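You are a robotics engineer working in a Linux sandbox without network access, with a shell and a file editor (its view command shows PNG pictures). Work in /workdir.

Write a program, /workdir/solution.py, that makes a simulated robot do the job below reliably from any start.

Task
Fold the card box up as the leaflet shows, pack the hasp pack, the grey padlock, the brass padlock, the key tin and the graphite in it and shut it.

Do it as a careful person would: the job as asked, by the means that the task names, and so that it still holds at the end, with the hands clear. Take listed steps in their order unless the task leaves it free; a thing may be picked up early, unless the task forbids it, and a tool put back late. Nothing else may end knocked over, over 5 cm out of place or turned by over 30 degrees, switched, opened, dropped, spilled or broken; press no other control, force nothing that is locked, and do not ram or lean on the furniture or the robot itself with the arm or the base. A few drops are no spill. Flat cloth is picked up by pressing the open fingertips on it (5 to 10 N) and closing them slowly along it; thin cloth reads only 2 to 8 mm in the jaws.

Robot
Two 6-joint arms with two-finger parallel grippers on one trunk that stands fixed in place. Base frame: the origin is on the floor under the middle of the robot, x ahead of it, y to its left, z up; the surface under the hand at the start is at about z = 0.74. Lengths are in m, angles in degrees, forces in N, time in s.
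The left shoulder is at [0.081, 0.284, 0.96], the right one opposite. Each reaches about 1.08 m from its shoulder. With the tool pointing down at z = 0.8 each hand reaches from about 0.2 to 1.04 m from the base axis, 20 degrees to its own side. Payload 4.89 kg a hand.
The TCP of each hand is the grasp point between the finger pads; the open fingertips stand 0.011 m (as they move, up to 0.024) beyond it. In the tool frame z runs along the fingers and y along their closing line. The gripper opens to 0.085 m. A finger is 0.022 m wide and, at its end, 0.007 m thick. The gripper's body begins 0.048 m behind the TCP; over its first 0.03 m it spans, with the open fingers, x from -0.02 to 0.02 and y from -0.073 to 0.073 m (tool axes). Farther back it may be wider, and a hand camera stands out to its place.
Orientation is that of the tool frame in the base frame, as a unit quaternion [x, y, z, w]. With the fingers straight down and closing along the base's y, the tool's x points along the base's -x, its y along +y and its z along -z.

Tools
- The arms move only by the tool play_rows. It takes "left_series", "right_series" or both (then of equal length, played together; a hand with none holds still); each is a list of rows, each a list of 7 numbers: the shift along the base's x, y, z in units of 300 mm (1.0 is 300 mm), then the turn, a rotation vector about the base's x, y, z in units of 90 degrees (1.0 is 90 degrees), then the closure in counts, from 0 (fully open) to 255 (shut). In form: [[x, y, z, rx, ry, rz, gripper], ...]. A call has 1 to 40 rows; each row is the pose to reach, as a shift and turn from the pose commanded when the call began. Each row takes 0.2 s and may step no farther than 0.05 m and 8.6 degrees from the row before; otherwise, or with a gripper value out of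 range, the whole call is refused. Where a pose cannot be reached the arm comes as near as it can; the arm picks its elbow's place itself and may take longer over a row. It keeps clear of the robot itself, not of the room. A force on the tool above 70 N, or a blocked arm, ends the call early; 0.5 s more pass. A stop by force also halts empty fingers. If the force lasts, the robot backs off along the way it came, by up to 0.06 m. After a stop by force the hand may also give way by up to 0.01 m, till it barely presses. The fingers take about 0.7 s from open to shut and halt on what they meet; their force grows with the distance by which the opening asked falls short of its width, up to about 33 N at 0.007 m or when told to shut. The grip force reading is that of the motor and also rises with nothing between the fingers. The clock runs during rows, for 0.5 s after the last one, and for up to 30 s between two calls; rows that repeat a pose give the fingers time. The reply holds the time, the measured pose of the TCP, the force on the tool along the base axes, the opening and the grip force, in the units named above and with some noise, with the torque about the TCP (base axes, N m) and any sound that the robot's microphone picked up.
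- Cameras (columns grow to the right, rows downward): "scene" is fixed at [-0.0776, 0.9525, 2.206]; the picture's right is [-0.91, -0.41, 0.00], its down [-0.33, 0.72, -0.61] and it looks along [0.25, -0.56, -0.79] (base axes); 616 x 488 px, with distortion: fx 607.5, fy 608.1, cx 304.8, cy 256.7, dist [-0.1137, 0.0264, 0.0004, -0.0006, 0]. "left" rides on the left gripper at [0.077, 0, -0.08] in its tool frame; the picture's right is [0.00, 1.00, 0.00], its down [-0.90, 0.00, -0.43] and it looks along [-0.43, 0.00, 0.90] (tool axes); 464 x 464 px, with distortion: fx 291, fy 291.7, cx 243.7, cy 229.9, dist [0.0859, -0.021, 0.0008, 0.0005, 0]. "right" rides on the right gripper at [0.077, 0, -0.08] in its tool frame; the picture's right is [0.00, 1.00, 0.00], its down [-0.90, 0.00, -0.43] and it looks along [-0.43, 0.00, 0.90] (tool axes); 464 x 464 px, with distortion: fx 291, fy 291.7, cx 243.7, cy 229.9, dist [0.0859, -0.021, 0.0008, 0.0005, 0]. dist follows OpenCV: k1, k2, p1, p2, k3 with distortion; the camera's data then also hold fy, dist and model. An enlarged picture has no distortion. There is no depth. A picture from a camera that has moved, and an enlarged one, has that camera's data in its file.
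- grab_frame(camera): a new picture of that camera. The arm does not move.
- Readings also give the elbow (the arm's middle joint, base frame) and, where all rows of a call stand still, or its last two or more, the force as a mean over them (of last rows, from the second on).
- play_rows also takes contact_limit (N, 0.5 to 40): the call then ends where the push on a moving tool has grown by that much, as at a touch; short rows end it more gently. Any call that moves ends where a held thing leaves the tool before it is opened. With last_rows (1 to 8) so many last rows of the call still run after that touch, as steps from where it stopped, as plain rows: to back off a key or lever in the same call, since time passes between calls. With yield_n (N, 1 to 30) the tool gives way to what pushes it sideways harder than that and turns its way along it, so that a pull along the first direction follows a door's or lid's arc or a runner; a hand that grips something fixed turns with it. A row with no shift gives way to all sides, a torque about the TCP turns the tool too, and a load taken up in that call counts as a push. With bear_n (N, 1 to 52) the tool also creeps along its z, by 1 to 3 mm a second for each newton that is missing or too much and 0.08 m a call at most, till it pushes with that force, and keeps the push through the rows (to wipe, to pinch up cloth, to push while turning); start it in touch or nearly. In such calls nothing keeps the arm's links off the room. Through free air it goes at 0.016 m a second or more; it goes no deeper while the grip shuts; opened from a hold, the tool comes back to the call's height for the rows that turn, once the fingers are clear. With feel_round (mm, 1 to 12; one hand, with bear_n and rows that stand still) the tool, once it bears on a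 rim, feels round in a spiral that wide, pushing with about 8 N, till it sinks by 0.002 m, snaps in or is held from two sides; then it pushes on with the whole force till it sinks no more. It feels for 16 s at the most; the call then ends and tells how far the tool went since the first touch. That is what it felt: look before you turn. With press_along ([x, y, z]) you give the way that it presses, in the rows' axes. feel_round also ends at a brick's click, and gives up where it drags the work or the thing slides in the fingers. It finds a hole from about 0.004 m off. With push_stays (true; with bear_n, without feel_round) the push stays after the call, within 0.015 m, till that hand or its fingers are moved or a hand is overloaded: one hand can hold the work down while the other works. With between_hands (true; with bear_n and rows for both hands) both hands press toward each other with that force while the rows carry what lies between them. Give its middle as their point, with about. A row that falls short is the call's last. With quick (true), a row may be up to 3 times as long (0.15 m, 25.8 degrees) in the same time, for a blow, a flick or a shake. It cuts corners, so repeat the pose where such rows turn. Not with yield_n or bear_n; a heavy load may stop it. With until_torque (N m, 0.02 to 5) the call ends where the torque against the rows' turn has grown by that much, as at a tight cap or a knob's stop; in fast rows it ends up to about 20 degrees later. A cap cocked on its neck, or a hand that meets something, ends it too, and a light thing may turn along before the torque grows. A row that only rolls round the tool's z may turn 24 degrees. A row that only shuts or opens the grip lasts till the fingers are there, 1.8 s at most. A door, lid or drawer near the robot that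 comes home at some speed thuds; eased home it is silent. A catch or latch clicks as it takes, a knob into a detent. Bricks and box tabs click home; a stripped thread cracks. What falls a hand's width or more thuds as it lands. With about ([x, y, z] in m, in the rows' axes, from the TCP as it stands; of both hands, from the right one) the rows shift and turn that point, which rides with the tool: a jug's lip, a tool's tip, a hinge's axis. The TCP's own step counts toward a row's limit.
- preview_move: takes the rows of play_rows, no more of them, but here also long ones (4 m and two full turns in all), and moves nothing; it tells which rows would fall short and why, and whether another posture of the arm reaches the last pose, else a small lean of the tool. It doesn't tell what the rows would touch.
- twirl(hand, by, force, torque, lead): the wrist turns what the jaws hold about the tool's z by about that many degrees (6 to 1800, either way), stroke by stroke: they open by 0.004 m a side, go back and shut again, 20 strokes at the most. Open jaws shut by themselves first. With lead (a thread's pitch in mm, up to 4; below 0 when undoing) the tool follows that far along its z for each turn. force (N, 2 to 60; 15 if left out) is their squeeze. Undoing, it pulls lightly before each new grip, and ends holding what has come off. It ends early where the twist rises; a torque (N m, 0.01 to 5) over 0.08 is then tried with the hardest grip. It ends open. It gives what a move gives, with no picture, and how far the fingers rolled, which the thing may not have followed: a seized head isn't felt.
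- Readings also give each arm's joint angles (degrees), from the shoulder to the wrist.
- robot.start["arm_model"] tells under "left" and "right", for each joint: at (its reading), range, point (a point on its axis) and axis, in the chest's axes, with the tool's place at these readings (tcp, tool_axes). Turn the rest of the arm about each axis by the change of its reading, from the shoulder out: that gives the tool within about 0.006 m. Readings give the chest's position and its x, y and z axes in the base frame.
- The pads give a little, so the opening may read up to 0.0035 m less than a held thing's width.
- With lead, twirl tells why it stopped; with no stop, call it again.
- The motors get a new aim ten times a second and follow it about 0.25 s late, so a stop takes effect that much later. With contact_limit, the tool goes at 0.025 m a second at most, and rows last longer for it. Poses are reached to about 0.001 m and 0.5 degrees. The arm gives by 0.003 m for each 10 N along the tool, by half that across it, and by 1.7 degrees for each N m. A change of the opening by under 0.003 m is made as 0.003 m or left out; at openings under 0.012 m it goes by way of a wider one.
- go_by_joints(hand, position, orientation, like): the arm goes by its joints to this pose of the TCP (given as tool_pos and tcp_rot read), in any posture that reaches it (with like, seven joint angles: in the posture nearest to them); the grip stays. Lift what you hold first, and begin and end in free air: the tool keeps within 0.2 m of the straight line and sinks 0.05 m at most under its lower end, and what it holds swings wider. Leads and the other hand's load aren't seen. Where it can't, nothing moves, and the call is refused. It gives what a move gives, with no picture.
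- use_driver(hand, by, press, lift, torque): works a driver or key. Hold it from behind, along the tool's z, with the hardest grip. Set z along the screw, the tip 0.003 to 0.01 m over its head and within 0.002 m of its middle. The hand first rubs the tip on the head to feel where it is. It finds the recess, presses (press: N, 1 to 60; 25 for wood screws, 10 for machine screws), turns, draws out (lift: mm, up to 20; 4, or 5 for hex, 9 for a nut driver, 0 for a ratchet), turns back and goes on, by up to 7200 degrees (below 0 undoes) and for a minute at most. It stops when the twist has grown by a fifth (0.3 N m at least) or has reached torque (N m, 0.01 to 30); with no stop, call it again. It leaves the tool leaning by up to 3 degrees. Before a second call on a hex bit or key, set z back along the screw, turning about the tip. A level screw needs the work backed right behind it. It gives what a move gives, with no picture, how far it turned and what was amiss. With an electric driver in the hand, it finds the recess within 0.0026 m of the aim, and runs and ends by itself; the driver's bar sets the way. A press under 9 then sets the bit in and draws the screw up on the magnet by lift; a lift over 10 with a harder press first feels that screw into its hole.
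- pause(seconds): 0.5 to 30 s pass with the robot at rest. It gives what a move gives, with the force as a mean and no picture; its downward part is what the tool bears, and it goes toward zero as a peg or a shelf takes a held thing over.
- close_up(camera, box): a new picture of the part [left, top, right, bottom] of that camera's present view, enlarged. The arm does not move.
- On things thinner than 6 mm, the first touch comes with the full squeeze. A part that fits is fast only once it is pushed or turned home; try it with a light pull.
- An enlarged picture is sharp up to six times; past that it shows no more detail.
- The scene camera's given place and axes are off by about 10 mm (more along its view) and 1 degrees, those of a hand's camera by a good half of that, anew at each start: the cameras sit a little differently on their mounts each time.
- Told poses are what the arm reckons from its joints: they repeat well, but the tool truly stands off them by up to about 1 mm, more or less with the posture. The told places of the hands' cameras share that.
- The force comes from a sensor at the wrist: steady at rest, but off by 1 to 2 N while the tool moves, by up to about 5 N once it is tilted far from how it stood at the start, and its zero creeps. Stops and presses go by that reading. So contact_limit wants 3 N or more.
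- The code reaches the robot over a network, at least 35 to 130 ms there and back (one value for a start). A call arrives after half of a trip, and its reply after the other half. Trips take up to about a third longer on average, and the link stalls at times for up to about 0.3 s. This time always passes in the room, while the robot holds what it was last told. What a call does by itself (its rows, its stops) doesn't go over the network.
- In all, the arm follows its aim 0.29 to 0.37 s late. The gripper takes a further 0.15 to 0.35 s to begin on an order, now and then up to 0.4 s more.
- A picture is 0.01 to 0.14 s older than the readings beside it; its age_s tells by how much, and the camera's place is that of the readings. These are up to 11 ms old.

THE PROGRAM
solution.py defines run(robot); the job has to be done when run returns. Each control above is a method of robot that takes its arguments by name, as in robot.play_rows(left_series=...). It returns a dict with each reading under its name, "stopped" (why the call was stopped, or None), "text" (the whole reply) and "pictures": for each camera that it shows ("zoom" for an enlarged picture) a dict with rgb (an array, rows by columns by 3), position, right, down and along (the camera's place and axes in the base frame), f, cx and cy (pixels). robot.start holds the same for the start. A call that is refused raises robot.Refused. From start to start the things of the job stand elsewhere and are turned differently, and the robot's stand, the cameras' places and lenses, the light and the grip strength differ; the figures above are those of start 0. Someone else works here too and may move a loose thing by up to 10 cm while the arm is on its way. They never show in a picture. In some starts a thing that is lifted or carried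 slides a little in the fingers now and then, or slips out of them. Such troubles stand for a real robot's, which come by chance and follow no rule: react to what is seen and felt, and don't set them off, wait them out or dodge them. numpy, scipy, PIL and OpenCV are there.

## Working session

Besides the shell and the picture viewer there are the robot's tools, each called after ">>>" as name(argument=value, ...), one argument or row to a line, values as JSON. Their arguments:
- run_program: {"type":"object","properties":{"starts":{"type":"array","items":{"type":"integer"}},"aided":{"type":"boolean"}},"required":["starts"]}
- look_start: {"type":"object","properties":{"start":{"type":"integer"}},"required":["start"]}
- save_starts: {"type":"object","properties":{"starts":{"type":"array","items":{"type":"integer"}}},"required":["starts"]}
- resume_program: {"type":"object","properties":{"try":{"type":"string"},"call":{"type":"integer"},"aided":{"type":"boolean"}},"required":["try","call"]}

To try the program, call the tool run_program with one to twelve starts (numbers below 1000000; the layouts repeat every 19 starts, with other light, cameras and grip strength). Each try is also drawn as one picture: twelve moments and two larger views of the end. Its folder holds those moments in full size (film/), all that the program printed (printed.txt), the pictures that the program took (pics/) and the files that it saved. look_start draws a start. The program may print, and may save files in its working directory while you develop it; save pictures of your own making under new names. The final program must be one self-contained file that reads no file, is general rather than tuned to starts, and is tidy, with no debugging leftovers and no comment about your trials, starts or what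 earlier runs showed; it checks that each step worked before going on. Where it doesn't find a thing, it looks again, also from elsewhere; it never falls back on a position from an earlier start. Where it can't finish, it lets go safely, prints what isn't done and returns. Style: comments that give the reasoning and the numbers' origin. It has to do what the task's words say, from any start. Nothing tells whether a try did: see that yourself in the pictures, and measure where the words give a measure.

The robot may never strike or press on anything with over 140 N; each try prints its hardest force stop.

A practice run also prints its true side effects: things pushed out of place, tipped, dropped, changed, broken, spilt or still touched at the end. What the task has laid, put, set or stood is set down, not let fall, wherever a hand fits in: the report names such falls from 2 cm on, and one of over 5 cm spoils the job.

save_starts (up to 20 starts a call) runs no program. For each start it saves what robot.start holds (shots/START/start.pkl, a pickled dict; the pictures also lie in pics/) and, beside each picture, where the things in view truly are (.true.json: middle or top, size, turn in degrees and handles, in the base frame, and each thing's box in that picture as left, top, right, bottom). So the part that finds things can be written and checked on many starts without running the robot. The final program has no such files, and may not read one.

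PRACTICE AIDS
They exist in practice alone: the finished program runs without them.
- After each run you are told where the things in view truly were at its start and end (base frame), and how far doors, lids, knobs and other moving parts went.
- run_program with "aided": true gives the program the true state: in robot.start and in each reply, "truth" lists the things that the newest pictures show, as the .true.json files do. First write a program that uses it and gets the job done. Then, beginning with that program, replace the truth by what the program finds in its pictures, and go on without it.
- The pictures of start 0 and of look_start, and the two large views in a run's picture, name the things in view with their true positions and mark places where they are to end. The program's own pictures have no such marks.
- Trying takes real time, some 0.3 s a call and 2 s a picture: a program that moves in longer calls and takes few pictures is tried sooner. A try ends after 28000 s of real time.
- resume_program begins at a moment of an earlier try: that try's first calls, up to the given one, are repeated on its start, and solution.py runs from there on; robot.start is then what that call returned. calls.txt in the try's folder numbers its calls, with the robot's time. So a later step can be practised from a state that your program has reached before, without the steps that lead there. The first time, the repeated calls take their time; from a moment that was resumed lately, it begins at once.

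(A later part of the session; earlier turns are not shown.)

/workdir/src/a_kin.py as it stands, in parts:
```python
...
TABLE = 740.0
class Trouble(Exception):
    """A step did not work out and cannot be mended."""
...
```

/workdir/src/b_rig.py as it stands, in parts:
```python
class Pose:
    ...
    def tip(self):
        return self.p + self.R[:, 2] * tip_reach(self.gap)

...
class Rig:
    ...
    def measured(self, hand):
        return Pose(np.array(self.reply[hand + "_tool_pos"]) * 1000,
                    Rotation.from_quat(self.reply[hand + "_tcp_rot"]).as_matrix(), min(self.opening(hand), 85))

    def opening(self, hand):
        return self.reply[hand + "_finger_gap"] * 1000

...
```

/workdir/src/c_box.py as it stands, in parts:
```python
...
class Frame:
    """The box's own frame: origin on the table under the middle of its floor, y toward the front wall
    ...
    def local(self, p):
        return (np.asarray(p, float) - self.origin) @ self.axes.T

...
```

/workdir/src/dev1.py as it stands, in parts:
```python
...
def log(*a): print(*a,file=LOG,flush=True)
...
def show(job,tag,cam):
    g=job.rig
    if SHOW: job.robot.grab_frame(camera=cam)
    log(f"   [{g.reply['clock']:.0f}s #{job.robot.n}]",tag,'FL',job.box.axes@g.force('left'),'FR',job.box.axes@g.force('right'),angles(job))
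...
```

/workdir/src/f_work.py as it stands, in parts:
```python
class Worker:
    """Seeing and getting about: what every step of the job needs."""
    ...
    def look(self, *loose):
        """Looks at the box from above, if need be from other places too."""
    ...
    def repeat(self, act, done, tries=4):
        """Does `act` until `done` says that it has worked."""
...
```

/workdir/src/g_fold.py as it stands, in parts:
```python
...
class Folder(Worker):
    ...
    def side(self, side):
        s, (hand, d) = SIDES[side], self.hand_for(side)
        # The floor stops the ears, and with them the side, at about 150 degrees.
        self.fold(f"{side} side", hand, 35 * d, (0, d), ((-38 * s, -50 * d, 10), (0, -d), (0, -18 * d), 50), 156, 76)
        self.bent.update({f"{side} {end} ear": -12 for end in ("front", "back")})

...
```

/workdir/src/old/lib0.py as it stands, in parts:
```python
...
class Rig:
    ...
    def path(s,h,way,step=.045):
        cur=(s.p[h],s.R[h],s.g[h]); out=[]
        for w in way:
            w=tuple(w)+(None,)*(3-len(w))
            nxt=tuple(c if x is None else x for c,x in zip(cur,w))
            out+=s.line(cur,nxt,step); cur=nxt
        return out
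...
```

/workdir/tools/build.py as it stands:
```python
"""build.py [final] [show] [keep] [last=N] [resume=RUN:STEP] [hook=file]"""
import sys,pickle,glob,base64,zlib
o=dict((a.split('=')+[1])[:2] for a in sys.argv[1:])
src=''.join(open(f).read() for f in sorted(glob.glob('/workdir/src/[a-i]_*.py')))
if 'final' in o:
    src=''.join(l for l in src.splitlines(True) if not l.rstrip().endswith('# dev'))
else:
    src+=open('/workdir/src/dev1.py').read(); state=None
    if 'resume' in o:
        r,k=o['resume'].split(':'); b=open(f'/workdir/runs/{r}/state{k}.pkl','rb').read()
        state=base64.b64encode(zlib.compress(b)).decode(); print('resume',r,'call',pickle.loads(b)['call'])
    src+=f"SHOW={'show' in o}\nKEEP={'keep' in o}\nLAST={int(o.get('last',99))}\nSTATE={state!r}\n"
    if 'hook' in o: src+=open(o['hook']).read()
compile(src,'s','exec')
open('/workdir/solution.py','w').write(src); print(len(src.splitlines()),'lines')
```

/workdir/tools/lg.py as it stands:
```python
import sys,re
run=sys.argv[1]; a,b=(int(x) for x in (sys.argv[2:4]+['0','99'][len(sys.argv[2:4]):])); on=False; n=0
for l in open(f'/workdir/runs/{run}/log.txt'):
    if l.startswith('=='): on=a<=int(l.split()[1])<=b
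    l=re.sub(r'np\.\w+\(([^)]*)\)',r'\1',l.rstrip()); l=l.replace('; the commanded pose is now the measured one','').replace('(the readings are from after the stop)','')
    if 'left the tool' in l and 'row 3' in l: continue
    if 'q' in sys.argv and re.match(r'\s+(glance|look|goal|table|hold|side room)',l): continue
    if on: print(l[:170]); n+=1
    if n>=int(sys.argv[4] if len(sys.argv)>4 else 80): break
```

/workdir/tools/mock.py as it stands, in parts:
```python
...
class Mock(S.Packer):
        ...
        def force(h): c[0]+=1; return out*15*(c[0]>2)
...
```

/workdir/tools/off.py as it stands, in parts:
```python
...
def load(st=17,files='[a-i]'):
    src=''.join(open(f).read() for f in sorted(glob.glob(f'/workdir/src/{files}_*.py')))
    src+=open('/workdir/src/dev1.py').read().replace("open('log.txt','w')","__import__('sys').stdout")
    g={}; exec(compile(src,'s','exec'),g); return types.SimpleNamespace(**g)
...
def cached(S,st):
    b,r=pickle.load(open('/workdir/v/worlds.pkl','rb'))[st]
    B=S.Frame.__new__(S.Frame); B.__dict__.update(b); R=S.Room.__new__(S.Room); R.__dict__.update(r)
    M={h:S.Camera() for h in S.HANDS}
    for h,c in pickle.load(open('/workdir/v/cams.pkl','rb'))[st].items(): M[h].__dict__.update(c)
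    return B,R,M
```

View /workdir/v/o.png

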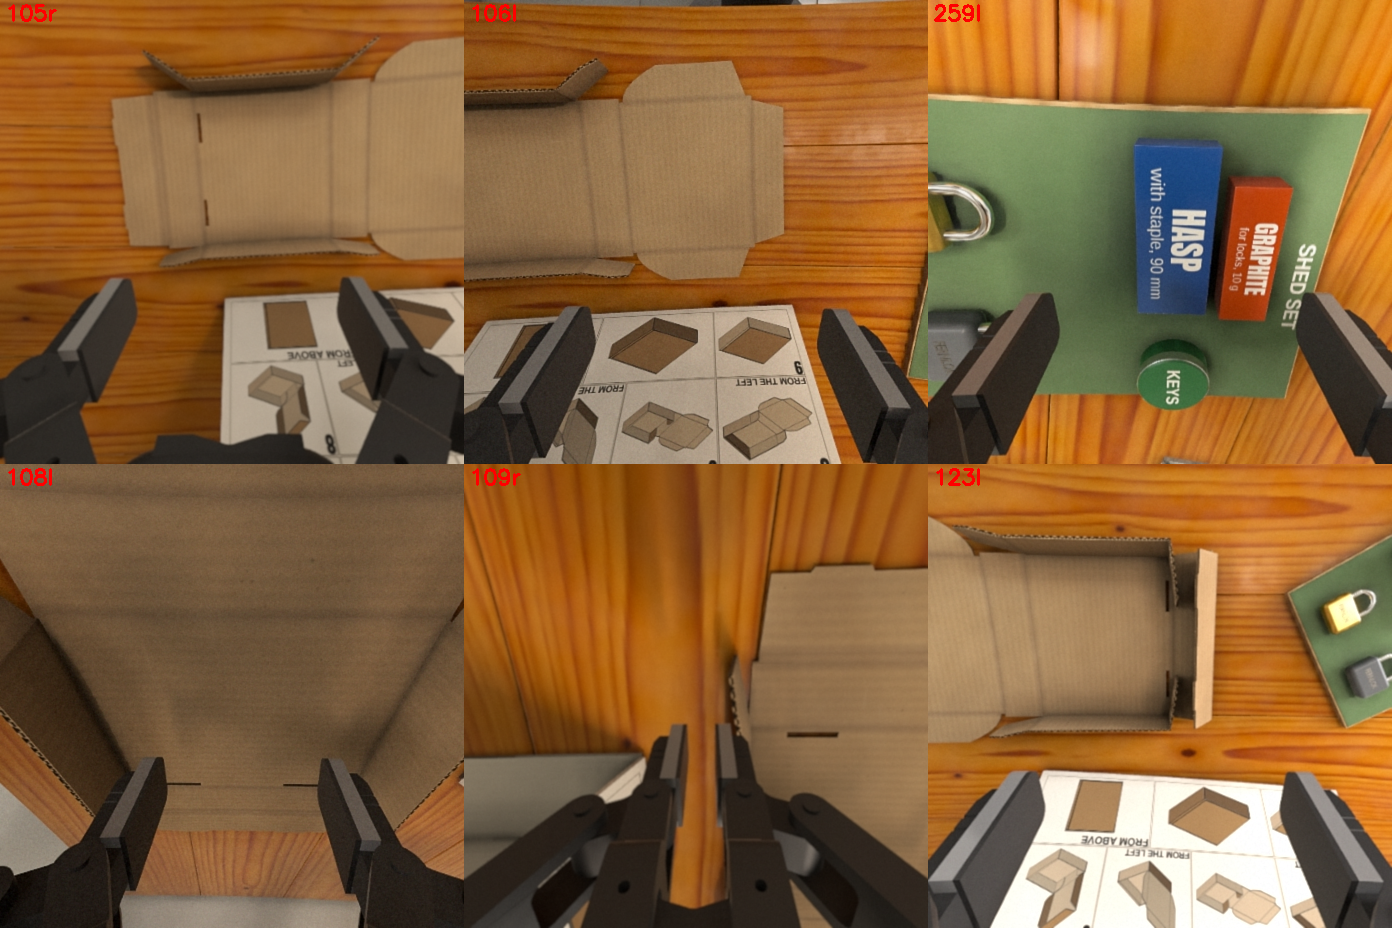

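```bash
cd /workdir; cat > src/hook_trace.py <<'E'
def HOOK(job,k):
    go=job.rig.go
    def traced(ways,**o):
        h=job.front
        if list(ways)==[h] and job.rig.aim[h].tip[2]<TABLE+90 and len(ways[h])<12:
            for i,p in enumerate(ways[h]):
                go({h:[p]},**{**o,'rest':o.get('rest',0) if i==len(ways[h])-1 else 0})
                job.show(f"gap {job.rig.opening(h):.0f} tip {job.box.local(job.rig.measured(h).tip)[1:]}",h)
        else: go(ways,**o)
    job.rig.go=traced
    job.repeat=lambda act,done,tries=1: Worker.repeat(job,act,done,1)
E
python3 tools/build.py show last=4 resume=047_start6:3 hook=src/hook_trace.py; python3 tools/lg.py 047_start10 7 7 40 q; for s in 0 9 5 10 11; do grep -h -e "press [0-9]" -e "Starting" -e " lid 9" -e likeness runs/047_start$s/log.txt | cut -c1-120; done
```

```text
resume 047_start6 call 90
1702 lines
== 7 fold the wings in #180 382s real 596
   [400s #191] true at [-0.  -1.4] 0.0
   !! room 0
Starting the step again: there is no room for the arms
   [419s #201] true at [-0.1 -1.2] 0.1
   !! room 0
   !! room 0
   !! room 0
   !! room 0
   push 17.2 32.8 slid -1.4 [17.   1.5  1.1]
   !! room 5
   [440s #212] pried FL [-4.4  1.8 43.7] FR [ 7.3 -0.9 11.8]
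   !! room -1
Starting the step again: there is no room for the arms
   STOP stopped in row 4 (left hand): the held thing left the tool
   [456s #220] true at [ 0.5 -1.4] 0.1 llw=39 lid=-2
   [472s #230] true at [ 0.  -1.3] -0.3
   !! room 2
   !! room 2
   [499s #239] peak FL [-5.5  0.6 44.5] FR [2.1 0.6 3.9]
   [510s #245] true at [ 0.1 -1.4] -0.3 llw=101
   push 18.3 32.8 slid 0.1 [-18.1   3.2   5.3]
   [532s #256] pried FL [-6.3  2.3  7.3] FR [-1.1  0.8 44.8]
   [549s #259] peak FL [-3.5 -0.4  3. ] FR [-0.9  0.8 45. ]
   [559s #265] true at [ 0.3 -1.3] -0.1
   [219s #111] press 40 clicks 0 [61.1 83.9 52.3] FL [ 2.5  2.6 -1.3] FR [-8.1 -7.5 39.1] 
   [225s #115] press 46 clicks 2 [61.8 83.6 49.9] FL [-0.2  0.6 -0.3] FR [-7.6 -7.  44.2] 
   likeness 0.97 92.0
   lid 92.0
   [227s #111] press 40 clicks 0 [60.5 83.2 53. ] FL [ 0.6  1.3 -0.4] FR [-11.   -1.2  38.2] 
   [232s #114] press 46 clicks 2 [61.  82.4 50. ] FL [-0.1  0.5  0. ] FR [-11.8  -3.6  43.7] 
Starting the step again: stopped in row 7 (left hand): the held thing left the tool; the commanded pose is now the measu
   likeness 0.93 91.5
   lid 91.5
   [230s #112] press 40 clicks 0 [60.5 83.5 52.9] FL [ 1.7  0.6 -0.6] FR [-9.7 -2.9 38.2] 
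   [235s #115] press 46 clicks 2 [61.  83.  50.1] FL [ 1.1  1.4 -0.7] FR [-10.2  -5.3  43.6] 
   likeness 0.98 92.5
   lid 92.5
   [236s #112] press 40 clicks 2 [60.7 83.4 51.1] FL [ 0.9  0.8 -0.9] FR [-6.9 -4.2 37. ] 
Starting the step again: there is no room for the arms
Starting the step again: there is no room for the arms
   likeness 0.94 92.5
   lid 92.5
   [223s #112] press 40 clicks 0 [60.5 84.  52.7] FL [ 1.8  1.4 -0.6] FR [-9.  -4.2 37.5] 
   [229s #115] press 46 clicks 2 [61.  83.3 50.1] FL [0.9 1.  0. ] FR [-10.7  -5.1  43.9] 
   likeness 0.96 92.5
   lid 92.5
```

>>> resume_program(
  try="047_start6",
  call=90,
  aided=true,
)

```text
start 6: the program ran to its end; ended at 249 s after 80 calls; force stops 0; side effects: none; picture: runs/048_start6/film.png
truly, at the start (base frame, m): card box middle [0.466, -0.265, 0.741], turned 141.0 degrees; hasp pack middle [0.434, 0.123, 0.76], turned 29.0 degrees; card box inside top [0.464, -0.266, 0.743], turned 141.0 degrees; grey padlock middle [0.544, 0.086, 0.76], turned 29.0 degrees; brass padlock middle [0.468, 0.041, 0.759], turned 29.0 degrees; key tin middle [0.508, 0.202, 0.76], turned 29.0 degrees; graphite middle [0.407, 0.188, 0.76], turned 29.0 degrees; shed set board middle [0.473, 0.131, 0.745], turned 29.0 degrees; card box left side middle [0.564, -0.344, 0.741], turned to 0.0 degrees (shut 90.0, open 0.0); card box left front ear middle [0.636, -0.254, 0.741], turned to -0.0 degrees (shut 90.0, open 0.0); card box left back ear middle [0.493, -0.432, 0.741], turned to 0.0 degrees (shut 90.0, open 0.0); box leaflet middle [0.801, -0.149, 0.873], turned -94.0 degrees; card box front wall middle [0.537, -0.176, 0.741], turned to -0.0 degrees (shut 90.0, open 0.0); card box wall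 top middle [0.554, -0.154, 0.741], turned to -0.0 degrees (shut 90.0, open 0.0); card box inner wall middle [0.572, -0.133, 0.741], turned to -0.0 degrees (shut 90.0, open 0.0); card box back wall middle [0.394, -0.353, 0.741], turned to -0.0 degrees (shut 90.0, open 0.0)
truly, at the end (base frame, m): card box middle [0.504, -0.26, 0.742], turned -179.0 degrees; hasp pack middle [0.434, 0.123, 0.76], turned 29.0 degrees; card box inside top [0.504, -0.261, 0.743], turned -179.0 degrees; grey padlock middle [0.544, 0.086, 0.76], turned 29.0 degrees; brass padlock middle [0.468, 0.041, 0.759], turned 29.0 degrees; graphite middle [0.407, 0.188, 0.76], turned 29.0 degrees; card box wall top middle [0.502, -0.174, 0.79], turned to 93.5 degrees (shut 90.0, open 0.0); card box front wall middle [0.502, -0.17, 0.766], turned to 89.4 degrees (shut 90.0, open 0.0); card box inner wall middle [0.502, -0.178, 0.766], turned to 85.7 degrees (shut 90.0, open 0.0); card box left side middle [0.605, -0.258, 0.766], turned to 89.8 degrees (shut 90.0, open 0.0); card box left lid wing middle [0.623, -0.484, 0.742], turned to 0.0 degrees (shut 90.0, open 0.0); card box lid middle [0.507, -0.482, 0.741], turned to 0.1 degrees (shut 90.0, open 0.0); card box left back ear middle [0.613, -0.371, 0.766], turned to -13.2 degrees (shut 90.0, open 0.0); card box lid flap middle [0.508, -0.586, 0.742], turned to 0.0 degrees (shut 90.0, open 0.0); card box right side middle [0.402, -0.261, 0.766], turned to 89.8 degrees (shut 90.0, open 0.0); card box back wall middle [0.505, -0.374, 0.742], turned to -0.2 degrees (shut 90.0, open 0.0)
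truly, parts that move: card box left side turns from 90 (shut) to 0 (open) degrees: 0 at the start, 0 to 146.4 on the way, 89.8 at the end; card box left front ear turns from 90 (shut) to 0 (open) degrees: -0 at the start, -27.9 to 154.1 on the way, 89.6 at the end; card box left back ear turns from 90 (shut) to 0 (open) degrees: 0 at the start, -27.9 to 0 on the way, -13.2 at the end; card box front wall turns from 90 (shut) to 0 (open) degrees: -0 at the start, -0 to 90.6 on the way, 89.4 at the end; card box wall top turns from 90 (shut) to 0 (open) degrees: -0 at the start, -0 to 95 on the way, 93.5 at the end; card box inner wall turns from 90 (shut) to 0 (open) degrees: -0 at the start, -0 to 127.1 on the way, 85.7 at the end; card box back wall turns from 90 (shut) to 0 (open) degrees: -0 at the start, -0.2 to 0.1 on the way, -0.2 at the end; card box lid turns from 90 (shut) to 0 (open) degrees: -0 at the start, -0.1 to 0.1 on the way, 0.1 at the end
```

```bash
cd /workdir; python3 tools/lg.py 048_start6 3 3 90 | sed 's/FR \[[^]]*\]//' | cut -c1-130
```

```text
== 3 lock the front wall #91 172s real 1
   glance -7390.0 [ -2925. -16015. -31070.]
   hold [-2.9 -5.1 43.9] [  1.1 -59.9   4.1]
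   [183s #100] gap 0 tip [202.5   4. ] FL [-0.4  0.3  0.4]  lbe=-13 ls=87 rbe=-12 rs=87 rfe=82
   [186s #102] gap 0 tip [202.6  -0.2] FL [-2.2  0.6  4.5] 
   table -0.3 [-2.2  0.6  4.1]
   [188s #104] gap 0 tip [195.9  -0. ] FL [-2.6 23.8  6.5] 
   push 23.8 40.5 slid -2.1 [-2.6 23.8  6.5]
   [191s #106] pried FL [-1.7  4.8  8.7]  iw=75 wt=10 lfe=81
   [192s #108] gap 0 tip [172.8  48. ] FL [-0.6 -0.2 -0.2]  iw=35 wt=0
   [194s #110] gap 0 tip [201.5  46. ] FL [-0.1 -0.6  0.1] 
   [195s #112] gap 0 tip [209.9   8. ] FL [-0.2  0.1  0.4] 
   [197s #114] gap 0 tip [207.7  15.5] FL [0.3 0.3 0. ] 
   [198s #116] gap 0 tip [196.6  19.7] FL [-0.6  6.5  3.7]  iw=40
   [199s #118] gap 0 tip [182.5  33.2] FL [1.1 2.8 1. ]  iw=54 wt=5 fw=2
   [200s #120] gap 0 tip [167.8  45.4] FL [1.  2.9 0.7]  iw=63 wt=8 fw=8
   [202s #122] gap 0 tip [150.3  55.1] FL [ 0.8  3.2 -0.4]  iw=69 wt=10 fw=17
   [203s #124] gap 0 tip [132.6  61.1] FL [-0.7  4.   0.7]  iw=76 fw=27
   [204s #126] gap 0 tip [98.5 72.3] FL [-0.7  3.3  1.7]  iw=72 rfe=84 fw=56 ls=85 rs=85
   [205s #128] gap 0 tip [78.6 67.5] FL [-1.1  2.2  3.5]  iw=78 rfe=86 fw=71
   [207s #130] gap 56 tip [102.  65.] FL [-0.5  0.3  3.8]  iw=76 fw=76
   [209s #132] gap 56 tip [98.8 54.4] FL [-0.7 -0.1  4.3]  iw=73
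   [210s #134] gap 41 tip [89.4 52.8] FL [ 1.1 -0.2  5.2] 
   [212s #136] gap 44 tip [72.5 47.5] FL [-0.2  1.7  4.5]  rfe=91 iw=78 fw=91
   [214s #138] gap 42 tip [72.5 41.3] FL [0.8 0.8 4.7]  iw=92
   [215s #140] gap 36 tip [74.7 33.8] FL [ 0.3 -0.4  5.6]  iw=110
   [217s #142] gap 28 tip [76.8 30.5] FL [-2.8  0.   8.1]  wt=14 iw=122
   STOP stopped in row 2 (left hand): the held thing left the tool
   STOP stopped in row 2 (left hand): the held thing left the tool
   [221s #146] gap 24 tip [78.8 25.1] FL [ 0.4 -4.   5.3]  wt=20 iw=127 rs=86 ls=86
   [223s #148] gap 18 tip [81.5 24.1] FL [-1.6 -5.   9. ]  wt=34 iw=125
   [224s #150] gap 13 tip [84.5 21. ] FL [-1.6  2.7 11.8]  wt=50 iw=122 lfe=90
   [224s #151] rolled FL [-1.6  2.7 11.8] 
   !! room 6
   STOP stopped in row 8 (left hand): the held thing left the tool
   [236s #158] gap 9 tip [85.3 19.4] FL [ 1.9  1.6 -0.3]  wt=70 iw=110 ls=88 rs=88
   HEARD click, click
   [239s #161] gap 11 tip [84.6 19.9] FL [ 0.5  0.8 -0.7]  wt=91 iw=89
   [239s #162] press 40 clicks 2 [60.9 82.9 51. ] FL [ 0.5  0.8 -0.7] 
   [241s #164] gap 30 tip [84.8 20. ] FL [-0.1  0.2 -0.2]  wt=95 iw=86
   [243s #166] gap 30 tip [85.1 93.8] FL [-0.1  0.2 -0.5] 
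   look [(185, 0.79), (184, 0.79)] {'front wall': 88}
   [249s #170] true at [-1.5 -0.1] 0.6
DONE 249.1 128
```

```bash
cd /workdir; python3 tools/lg.py 047_start10 7 7 8; grep -h rolled runs/047_*/log.txt | cut -c1-90; grep -h -B8 -A8 "Starting" runs/047_start9/log.txt | cut -c1-150; python3 - <<'E'
import sys,pickle; sys.path.insert(0,'/workdir/tools')
from off import *
S=load()
for s in (10,16,0,14,9,5,6,11):
    B,R,M=cached(S,s); r=pickle.load(open(f'/workdir/runs/047_start{s}/state1.pkl','rb'))['room']
    p=lambda back,foot,y:(foot-back[1]*y)/back[0]
    print(s,[round(p(r['back'],r['foot'],y)-p(R.back,R.foot,y),1) for y in (-400,-100)],np.round(np.array(r['ends'])-R.ends))
E
```

```text
== 7 fold the wings in #180 382s real 596
   goal [ 490. -140.  740.] 82 move [31.3 75.3  0. ] cost 667 22
   glance -6083.0 [  -797.  -5453. -13647.]
   look [(217, 0.93)] {'back wall': 3}
   [400s #191] true at [-0.  -1.4] 0.0
   glance -6786.0 [ -3725. -16957. -31254.]
   !! room 0
Starting the step again: there is no room for the arms
   [207s #104] rolled FL [-4.2 -8.2 30.3] FR [-3.7 -5.3 44.9] 
   [221s #104] rolled FL [-1.4  2.2 23.2] FR [-3.6 -3.5 45. ] 
   [211s #105] rolled FL [-1.   0.2 16.5] FR [-3.  -4.9 43.7] 
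   [216s #104] rolled FL [-3.1 -3.8 28.2] FR [-5.  -5.7 44.4] 
   [218s #105] rolled FL [-4.5 -5.5 29.5] FR [-2.8 -4.4 44. ] 
   [206s #105] rolled FL [ 0.9 -0.6  3.5] FR [-3.2 -5.6 43.4] 
   [297s #157] rolled FL [-0.1 -1.2  1.9] FR [-2.8 -4.5 44. ] 
   [387s #209] rolled FL [-0.  -0.4  3. ] FR [-3.  -5.6 43.5] 
   [480s #264] rolled FL [ 0.1 -1.   2.2] FR [-3.1 -5.5 42.9] 
   [574s #319] rolled FL [-0.1 -1.2  2.3] FR [-2.9 -3.4 43.8] 
   [214s #104] rolled FL [-3.2 -6.2 23.1] FR [-3.6 -4.4 43.4] 
   grip hasp pack 37.400000000000006 10.3
   glance -11365.0 [ -1421. -17104. -32695.]
   set down 0.5 [-1.1  1.6  4.3] 
   #281 spot hasp pack (array([-41.,  33.,   3.]), 1.28) err -2.7 0.7 0 tilt 0
== 10 pack the grey padlock #281 572s real 793
   #283 spot grey padlock (array([-89.1, 345.1,  11. ]), 0.9) err 0.6 0.0 -1 tilt 0
   grip grey padlock 45.1 17.1
   STOP stopped in row 7 (left hand): the held thing left the tool; the commanded pose is now the measured one
Starting the step again: stopped in row 7 (left hand): the held thing left the tool; the commanded pose is now the measured one
   #291 spot grey padlock (array([-83.9, 300.3,  11. ]), 0.98) err 0.6 0.4 -5 tilt 0
   #293 spot grey padlock (array([-83.9, 300.3,  11. ]), 0.85) err 0.6 0.4 -4 tilt 0
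   grip grey padlock 45.1 16.9
   glance -7554.0 [ -1286.  -8511. -19240.]
   set down 0.4 [-1.   0.6  3.3] 
   #306 spot grey padlock (array([-52., -22.,   3.]), 0.85) err 1.2 -0.9 -2 tilt 0
== 11 pack the brass padlock #306 615s real 836
   #308 spot brass padlock (array([-48.9, 422. ,  11. ]), 0.95) err 3.2 -1.3 0 tilt 0
10 [np.float64(0.9), np.float64(-0.5)] [-3. -3.]
16 [np.float64(-0.7), np.float64(-0.6)] [2. 1.]
0 [np.float64(-0.6), np.float64(-0.6)] [1. 3.]
14 [np.float64(0.0), np.float64(-0.1)] [-0. -0.]
9 [np.float64(0.6), np.float64(0.5)] [ 2. -2.]
5 [np.float64(0.2), np.float64(-0.3)] [-1. -7.]
6 [np.float64(-0.3), np.float64(-0.5)] [ 6. -1.]
11 [np.float64(-0.1), np.float64(0.0)] [0. 0.]
```

```bash
cd /workdir; cat > /tmp/hook.py <<'E'
def HOOK(job,k):
    job.box=Frame(450+0.0,-360+0.0,np.radians(-86),True); job.bent={'far side':87,'far front ear':-12,'far back ear':-12}; job.look()
    play=job.robot.play_rows
    def traced(**kw):
        r=play(**kw); job.last=r; return r
    go=job.rig.go
    def g2(ways,**o):
        go(ways,**o)
        for h in ways:
            log('  ',h,'tip',job.box.local(job.rig.aim[h].tip),'off',job.rig.measured(h).p-job.rig.aim[h].p,'F',job.rig.force(h),o.get('bear_n',''))
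        t=job.rig.reply['text']; log('      ',[l[:260] for l in t.split('\n') if not l.startswith(('left_','right_','clock','chest'))])
    job.rig.go=g2
    job.repeat=lambda act,done,tries=1: Worker.repeat(job,act,done,1)
    job.side('near'); raise Trouble('end')
E
python3 tools/build.py last=2 resume=047_start14:1 hook=/tmp/hook.py
```

```text
resume 047_start14 call 16
1705 lines
```

>>> resume_program(
  try="047_start14",
  call=46,
  aided=true,
)

```text
start 14: the program ran to its end; ended at 120 s after 18 calls; force stops 0; side effects: none; picture: runs/049_start14/film.png
truly, at the start (base frame, m): card box middle [0.425, -0.21, 0.741], turned -7.0 degrees; hasp pack middle [0.577, 0.237, 0.76], turned 83.0 degrees; card box inside top [0.425, -0.208, 0.743], turned -7.0 degrees; grey padlock middle [0.671, 0.304, 0.76], turned 83.0 degrees; brass padlock middle [0.662, 0.216, 0.759], turned 83.0 degrees; key tin middle [0.556, 0.343, 0.76], turned 83.0 degrees; graphite middle [0.508, 0.253, 0.76], turned 83.0 degrees; box leaflet middle [0.721, -0.2, 0.873], turned -87.0 degrees; card box right back ear middle [0.565, -0.114, 0.741], turned to 0.0 degrees (shut 90.0, open 0.0); card box right side middle [0.55, -0.226, 0.741], turned to 0.0 degrees (shut 90.0, open 0.0); card box right lid wing middle [0.569, -0.001, 0.741], turned to 0.0 degrees (shut 90.0, open 0.0); card box right front ear middle [0.535, -0.34, 0.741], turned to -0.0 degrees (shut 90.0, open 0.0); card box back wall middle [0.44, -0.097, 0.741], turned to -0.0 degrees (shut 90.0, open 0.0); shed set board middle [0.593, 0.273, 0.745], turned 83.0 degrees; card box lid middle [0.454, 0.011, 0.741], turned to 0.0 degrees (shut 90.0, open 0.0); card box front wall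 middle [0.411, -0.323, 0.741], turned to -0.0 degrees (shut 90.0, open 0.0)
truly, at the end (base frame, m): card box middle [0.451, -0.361, 0.742], turned 4.0 degrees; hasp pack middle [0.577, 0.237, 0.76], turned 83.0 degrees; card box inside top [0.45, -0.359, 0.743], turned 4.0 degrees; grey padlock middle [0.671, 0.304, 0.76], turned 83.0 degrees; brass padlock middle [0.662, 0.216, 0.759], turned 83.0 degrees; key tin middle [0.556, 0.343, 0.76], turned 83.0 degrees; graphite middle [0.508, 0.253, 0.76], turned 83.0 degrees; card box right side middle [0.556, -0.354, 0.766], turned to 79.7 degrees (shut 90.0, open 0.0); card box right front ear middle [0.569, -0.468, 0.765], turned to -11.9 degrees (shut 90.0, open 0.0); card box right lid wing middle [0.553, -0.128, 0.742], turned to 0.0 degrees (shut 90.0, open 0.0); card box lid middle [0.437, -0.139, 0.741], turned to 0.0 degrees (shut 90.0, open 0.0); card box right back ear middle [0.555, -0.241, 0.765], turned to -11.9 degrees (shut 90.0, open 0.0); box leaflet middle [0.721, -0.2, 0.873], turned -87.0 degrees; card box lid flap middle [0.431, -0.035, 0.741], turned to 0.0 degrees (shut 90.0, open 0.0); card box front wall middle [0.458, -0.474, 0.742], turned to 0.2 degrees (shut 90.0, open 0.0); card box wall top middle [0.459, -0.502, 0.742], turned to 0.0 degrees (shut 90.0, open 0.0)
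truly, parts that move: card box right back ear turns from 90 (shut) to 0 (open) degrees: 0 at the start, -26.2 to 0 on the way, -11.9 at the end; card box right side turns from 90 (shut) to 0 (open) degrees: 0 at the start, 0 to 145.6 on the way, 79.7 at the end; card box right lid wing turns from 90 (shut) to 0 (open) degrees: 0 at the start, 0 to 0 on the way, 0 at the end; card box right front ear turns from 90 (shut) to 0 (open) degrees: -0 at the start, -26.3 to -0 on the way, -11.9 at the end; card box back wall turns from 90 (shut) to 0 (open) degrees: -0 at the start, -0.4 to -0 on the way, -0 at the end; card box lid turns from 90 (shut) to 0 (open) degrees: 0 at the start, 0 to 0.2 on the way, 0 at the end; card box front wall turns from 90 (shut) to 0 (open) degrees: -0 at the start, -0 to 0.2 on the way, 0.2 at the end; card box lid flap turns from 90 (shut) to 0 (open) degrees: 0 at the start, 0 to 0 on the way, 0 at the end
```

```bash
cd /workdir; cut -c1-330 runs/049_start14/log.txt | grep -v "^ *\[\]" | head -60
```

```text
== 1 fold the sides up #17 89s real 1
   look [(np.int64(242), np.float64(1.0))] {}
   [90s #20] true at [ 0.9 -0.7] 0.3 rs=86 rfe=-12 rbe=-12
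   left tip [-159.8  -35.    73. ] off [-0.1 -0.3  0.3] F [0.2 0.2 0.1] 
   right tip [38. 50. 73.] off [0.3 0.4 0.1] F [0.  0.2 1.2] 
       ["left joints allow a turn about the tool's z of: [150.0, -50.0]", "right joints allow a turn about the tool's z of: [290.0, -50.0]"]
   glance -10345.0 [ -2423.  -8983. -12281.]
   left tip [-159.8  -35.    10. ] off [-0.2 -0.1  0.1] F [-0.4  0.1  1. ] 
   right tip [38. 50. 10.] off [ 0.1 -0.1  0.3] F [0.5 0.4 1.2] 
       ["left joints allow a turn about the tool's z of: [150.0, -190.0]", "right joints allow a turn about the tool's z of: [290.0, -50.0]"]
   right tip [38. 50. -2.] off [-0.4 -0.2  9.3] F [ 0.  -0.1  1.4] 
       ['right hand out of reach, approached as far as the arm can: row 4 (row 4: the arm would meet the other arm; short by 0.005 m and 0.0 degrees)', "right joints allow a turn about the tool's z of: [0.0, -50.0]"]
   right tip [38. 50. -2.] off [-0.4 -0.2  9.3] F [ 0.  -0.2  1.3] 45
       ["right hand out of reach, approached as far as the arm can: row 1 (row 1: the arm would meet the robot's body; short by 0.0 m and 0.0 degrees)", "right joints allow a turn about the tool's z of: [0.0, -50.0]"]
   right tip [35.2 50.3  7.3] off [ 1.8  0.2 -2.2] F [ 0.7  3.7 22.4] 45
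       ["right hand out of reach, approached as far as the arm can: row 2 (row 2: the arm would meet the robot's body; short by 0.0 m and 0.0 degrees)", "right joints allow a turn about the tool's z of: [290.0, -50.0]"]
   hold [ 0.9 -3.7 22.4] [37.1 50.3  5.6]
Starting the step again: the card is not held down
   !! room -43
   STOP stopped in row 3 (right hand): the held thing left the tool; the commanded pose is now the measured one
   right tip [ 66.9  32.9 290.5] off [ 0.2 -0.1  0.1] F [-0.7  0.5 -0.7] 
   left tip [  66.9 -247.1  290.5] off [0.2 0.1 0.1] F [0.7 0.3 0.1] 
       ["left joints allow a turn about the tool's z of: [210.0, -140.0]", "right joints allow a turn about the tool's z of: [180.0, -160.0]"]
   look [(np.int64(197), np.float64(0.86))] {'near side': 1}
   [120s #34] true at [ 0.5 -0.7] 0.0 rs=80
FAILED 
  File "solution.py", line 1083, in side
    self.fold(f"{side} side", hand, 35 * d, (0, d), ((-38 * s, -50 * d, 10), (0, -d), (0, -18 * d), 50), 156, 76)
    ~~~~~~~~~^^^^^^^^^^^^^^^^^^^^^^^^^^^^^^^^^^^^^^^^^^^^^^^^^^^^^^^^^^^^^^^^^^^^^^^^^^^^^^^^^^^^^^^^^^^^^^^^^^^^
  File "solution.py", line 1078, in fold
    self.repeat(act, done)
    ~~~~~~~~~~~^^^^^^^^^^^
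  File "solution.py", line 1704, in <lambda>
    job.repeat=lambda act,done,tries=1: Worker.repeat(job,act,done,1)
                                        ~~~~~~~~~~~~~^^^^^^^^^^^^^^^^
  File "solution.py", line 988, in repeat
    raise Trouble(f"it did not work in {tries} attempts")
<run_path>.Trouble: it did not work in 1 attempts
```

```bash
cd /workdir && wc -l src/*.py tools/*.py
```

```text
   121 src/a_kin.py
   143 src/b_rig.py
    93 src/c_box.py
   299 src/d_eyes.py
    89 src/dev1.py
    74 src/e_items.py
   258 src/f_work.py
   344 src/g_fold.py
   253 src/h_pack.py
    11 src/hook_trace.py
    13 src/i_run.py
    29 src/m.py
    15 tools/build.py
    22 tools/cam.py
     4 tools/ed.py
    15 tools/grip.py
    29 tools/items.py
    12 tools/last.py
    28 tools/lay.py
     9 tools/lg.py
    75 tools/mock.py
    31 tools/off.py
    38 tools/ov.py
  2005 total
```

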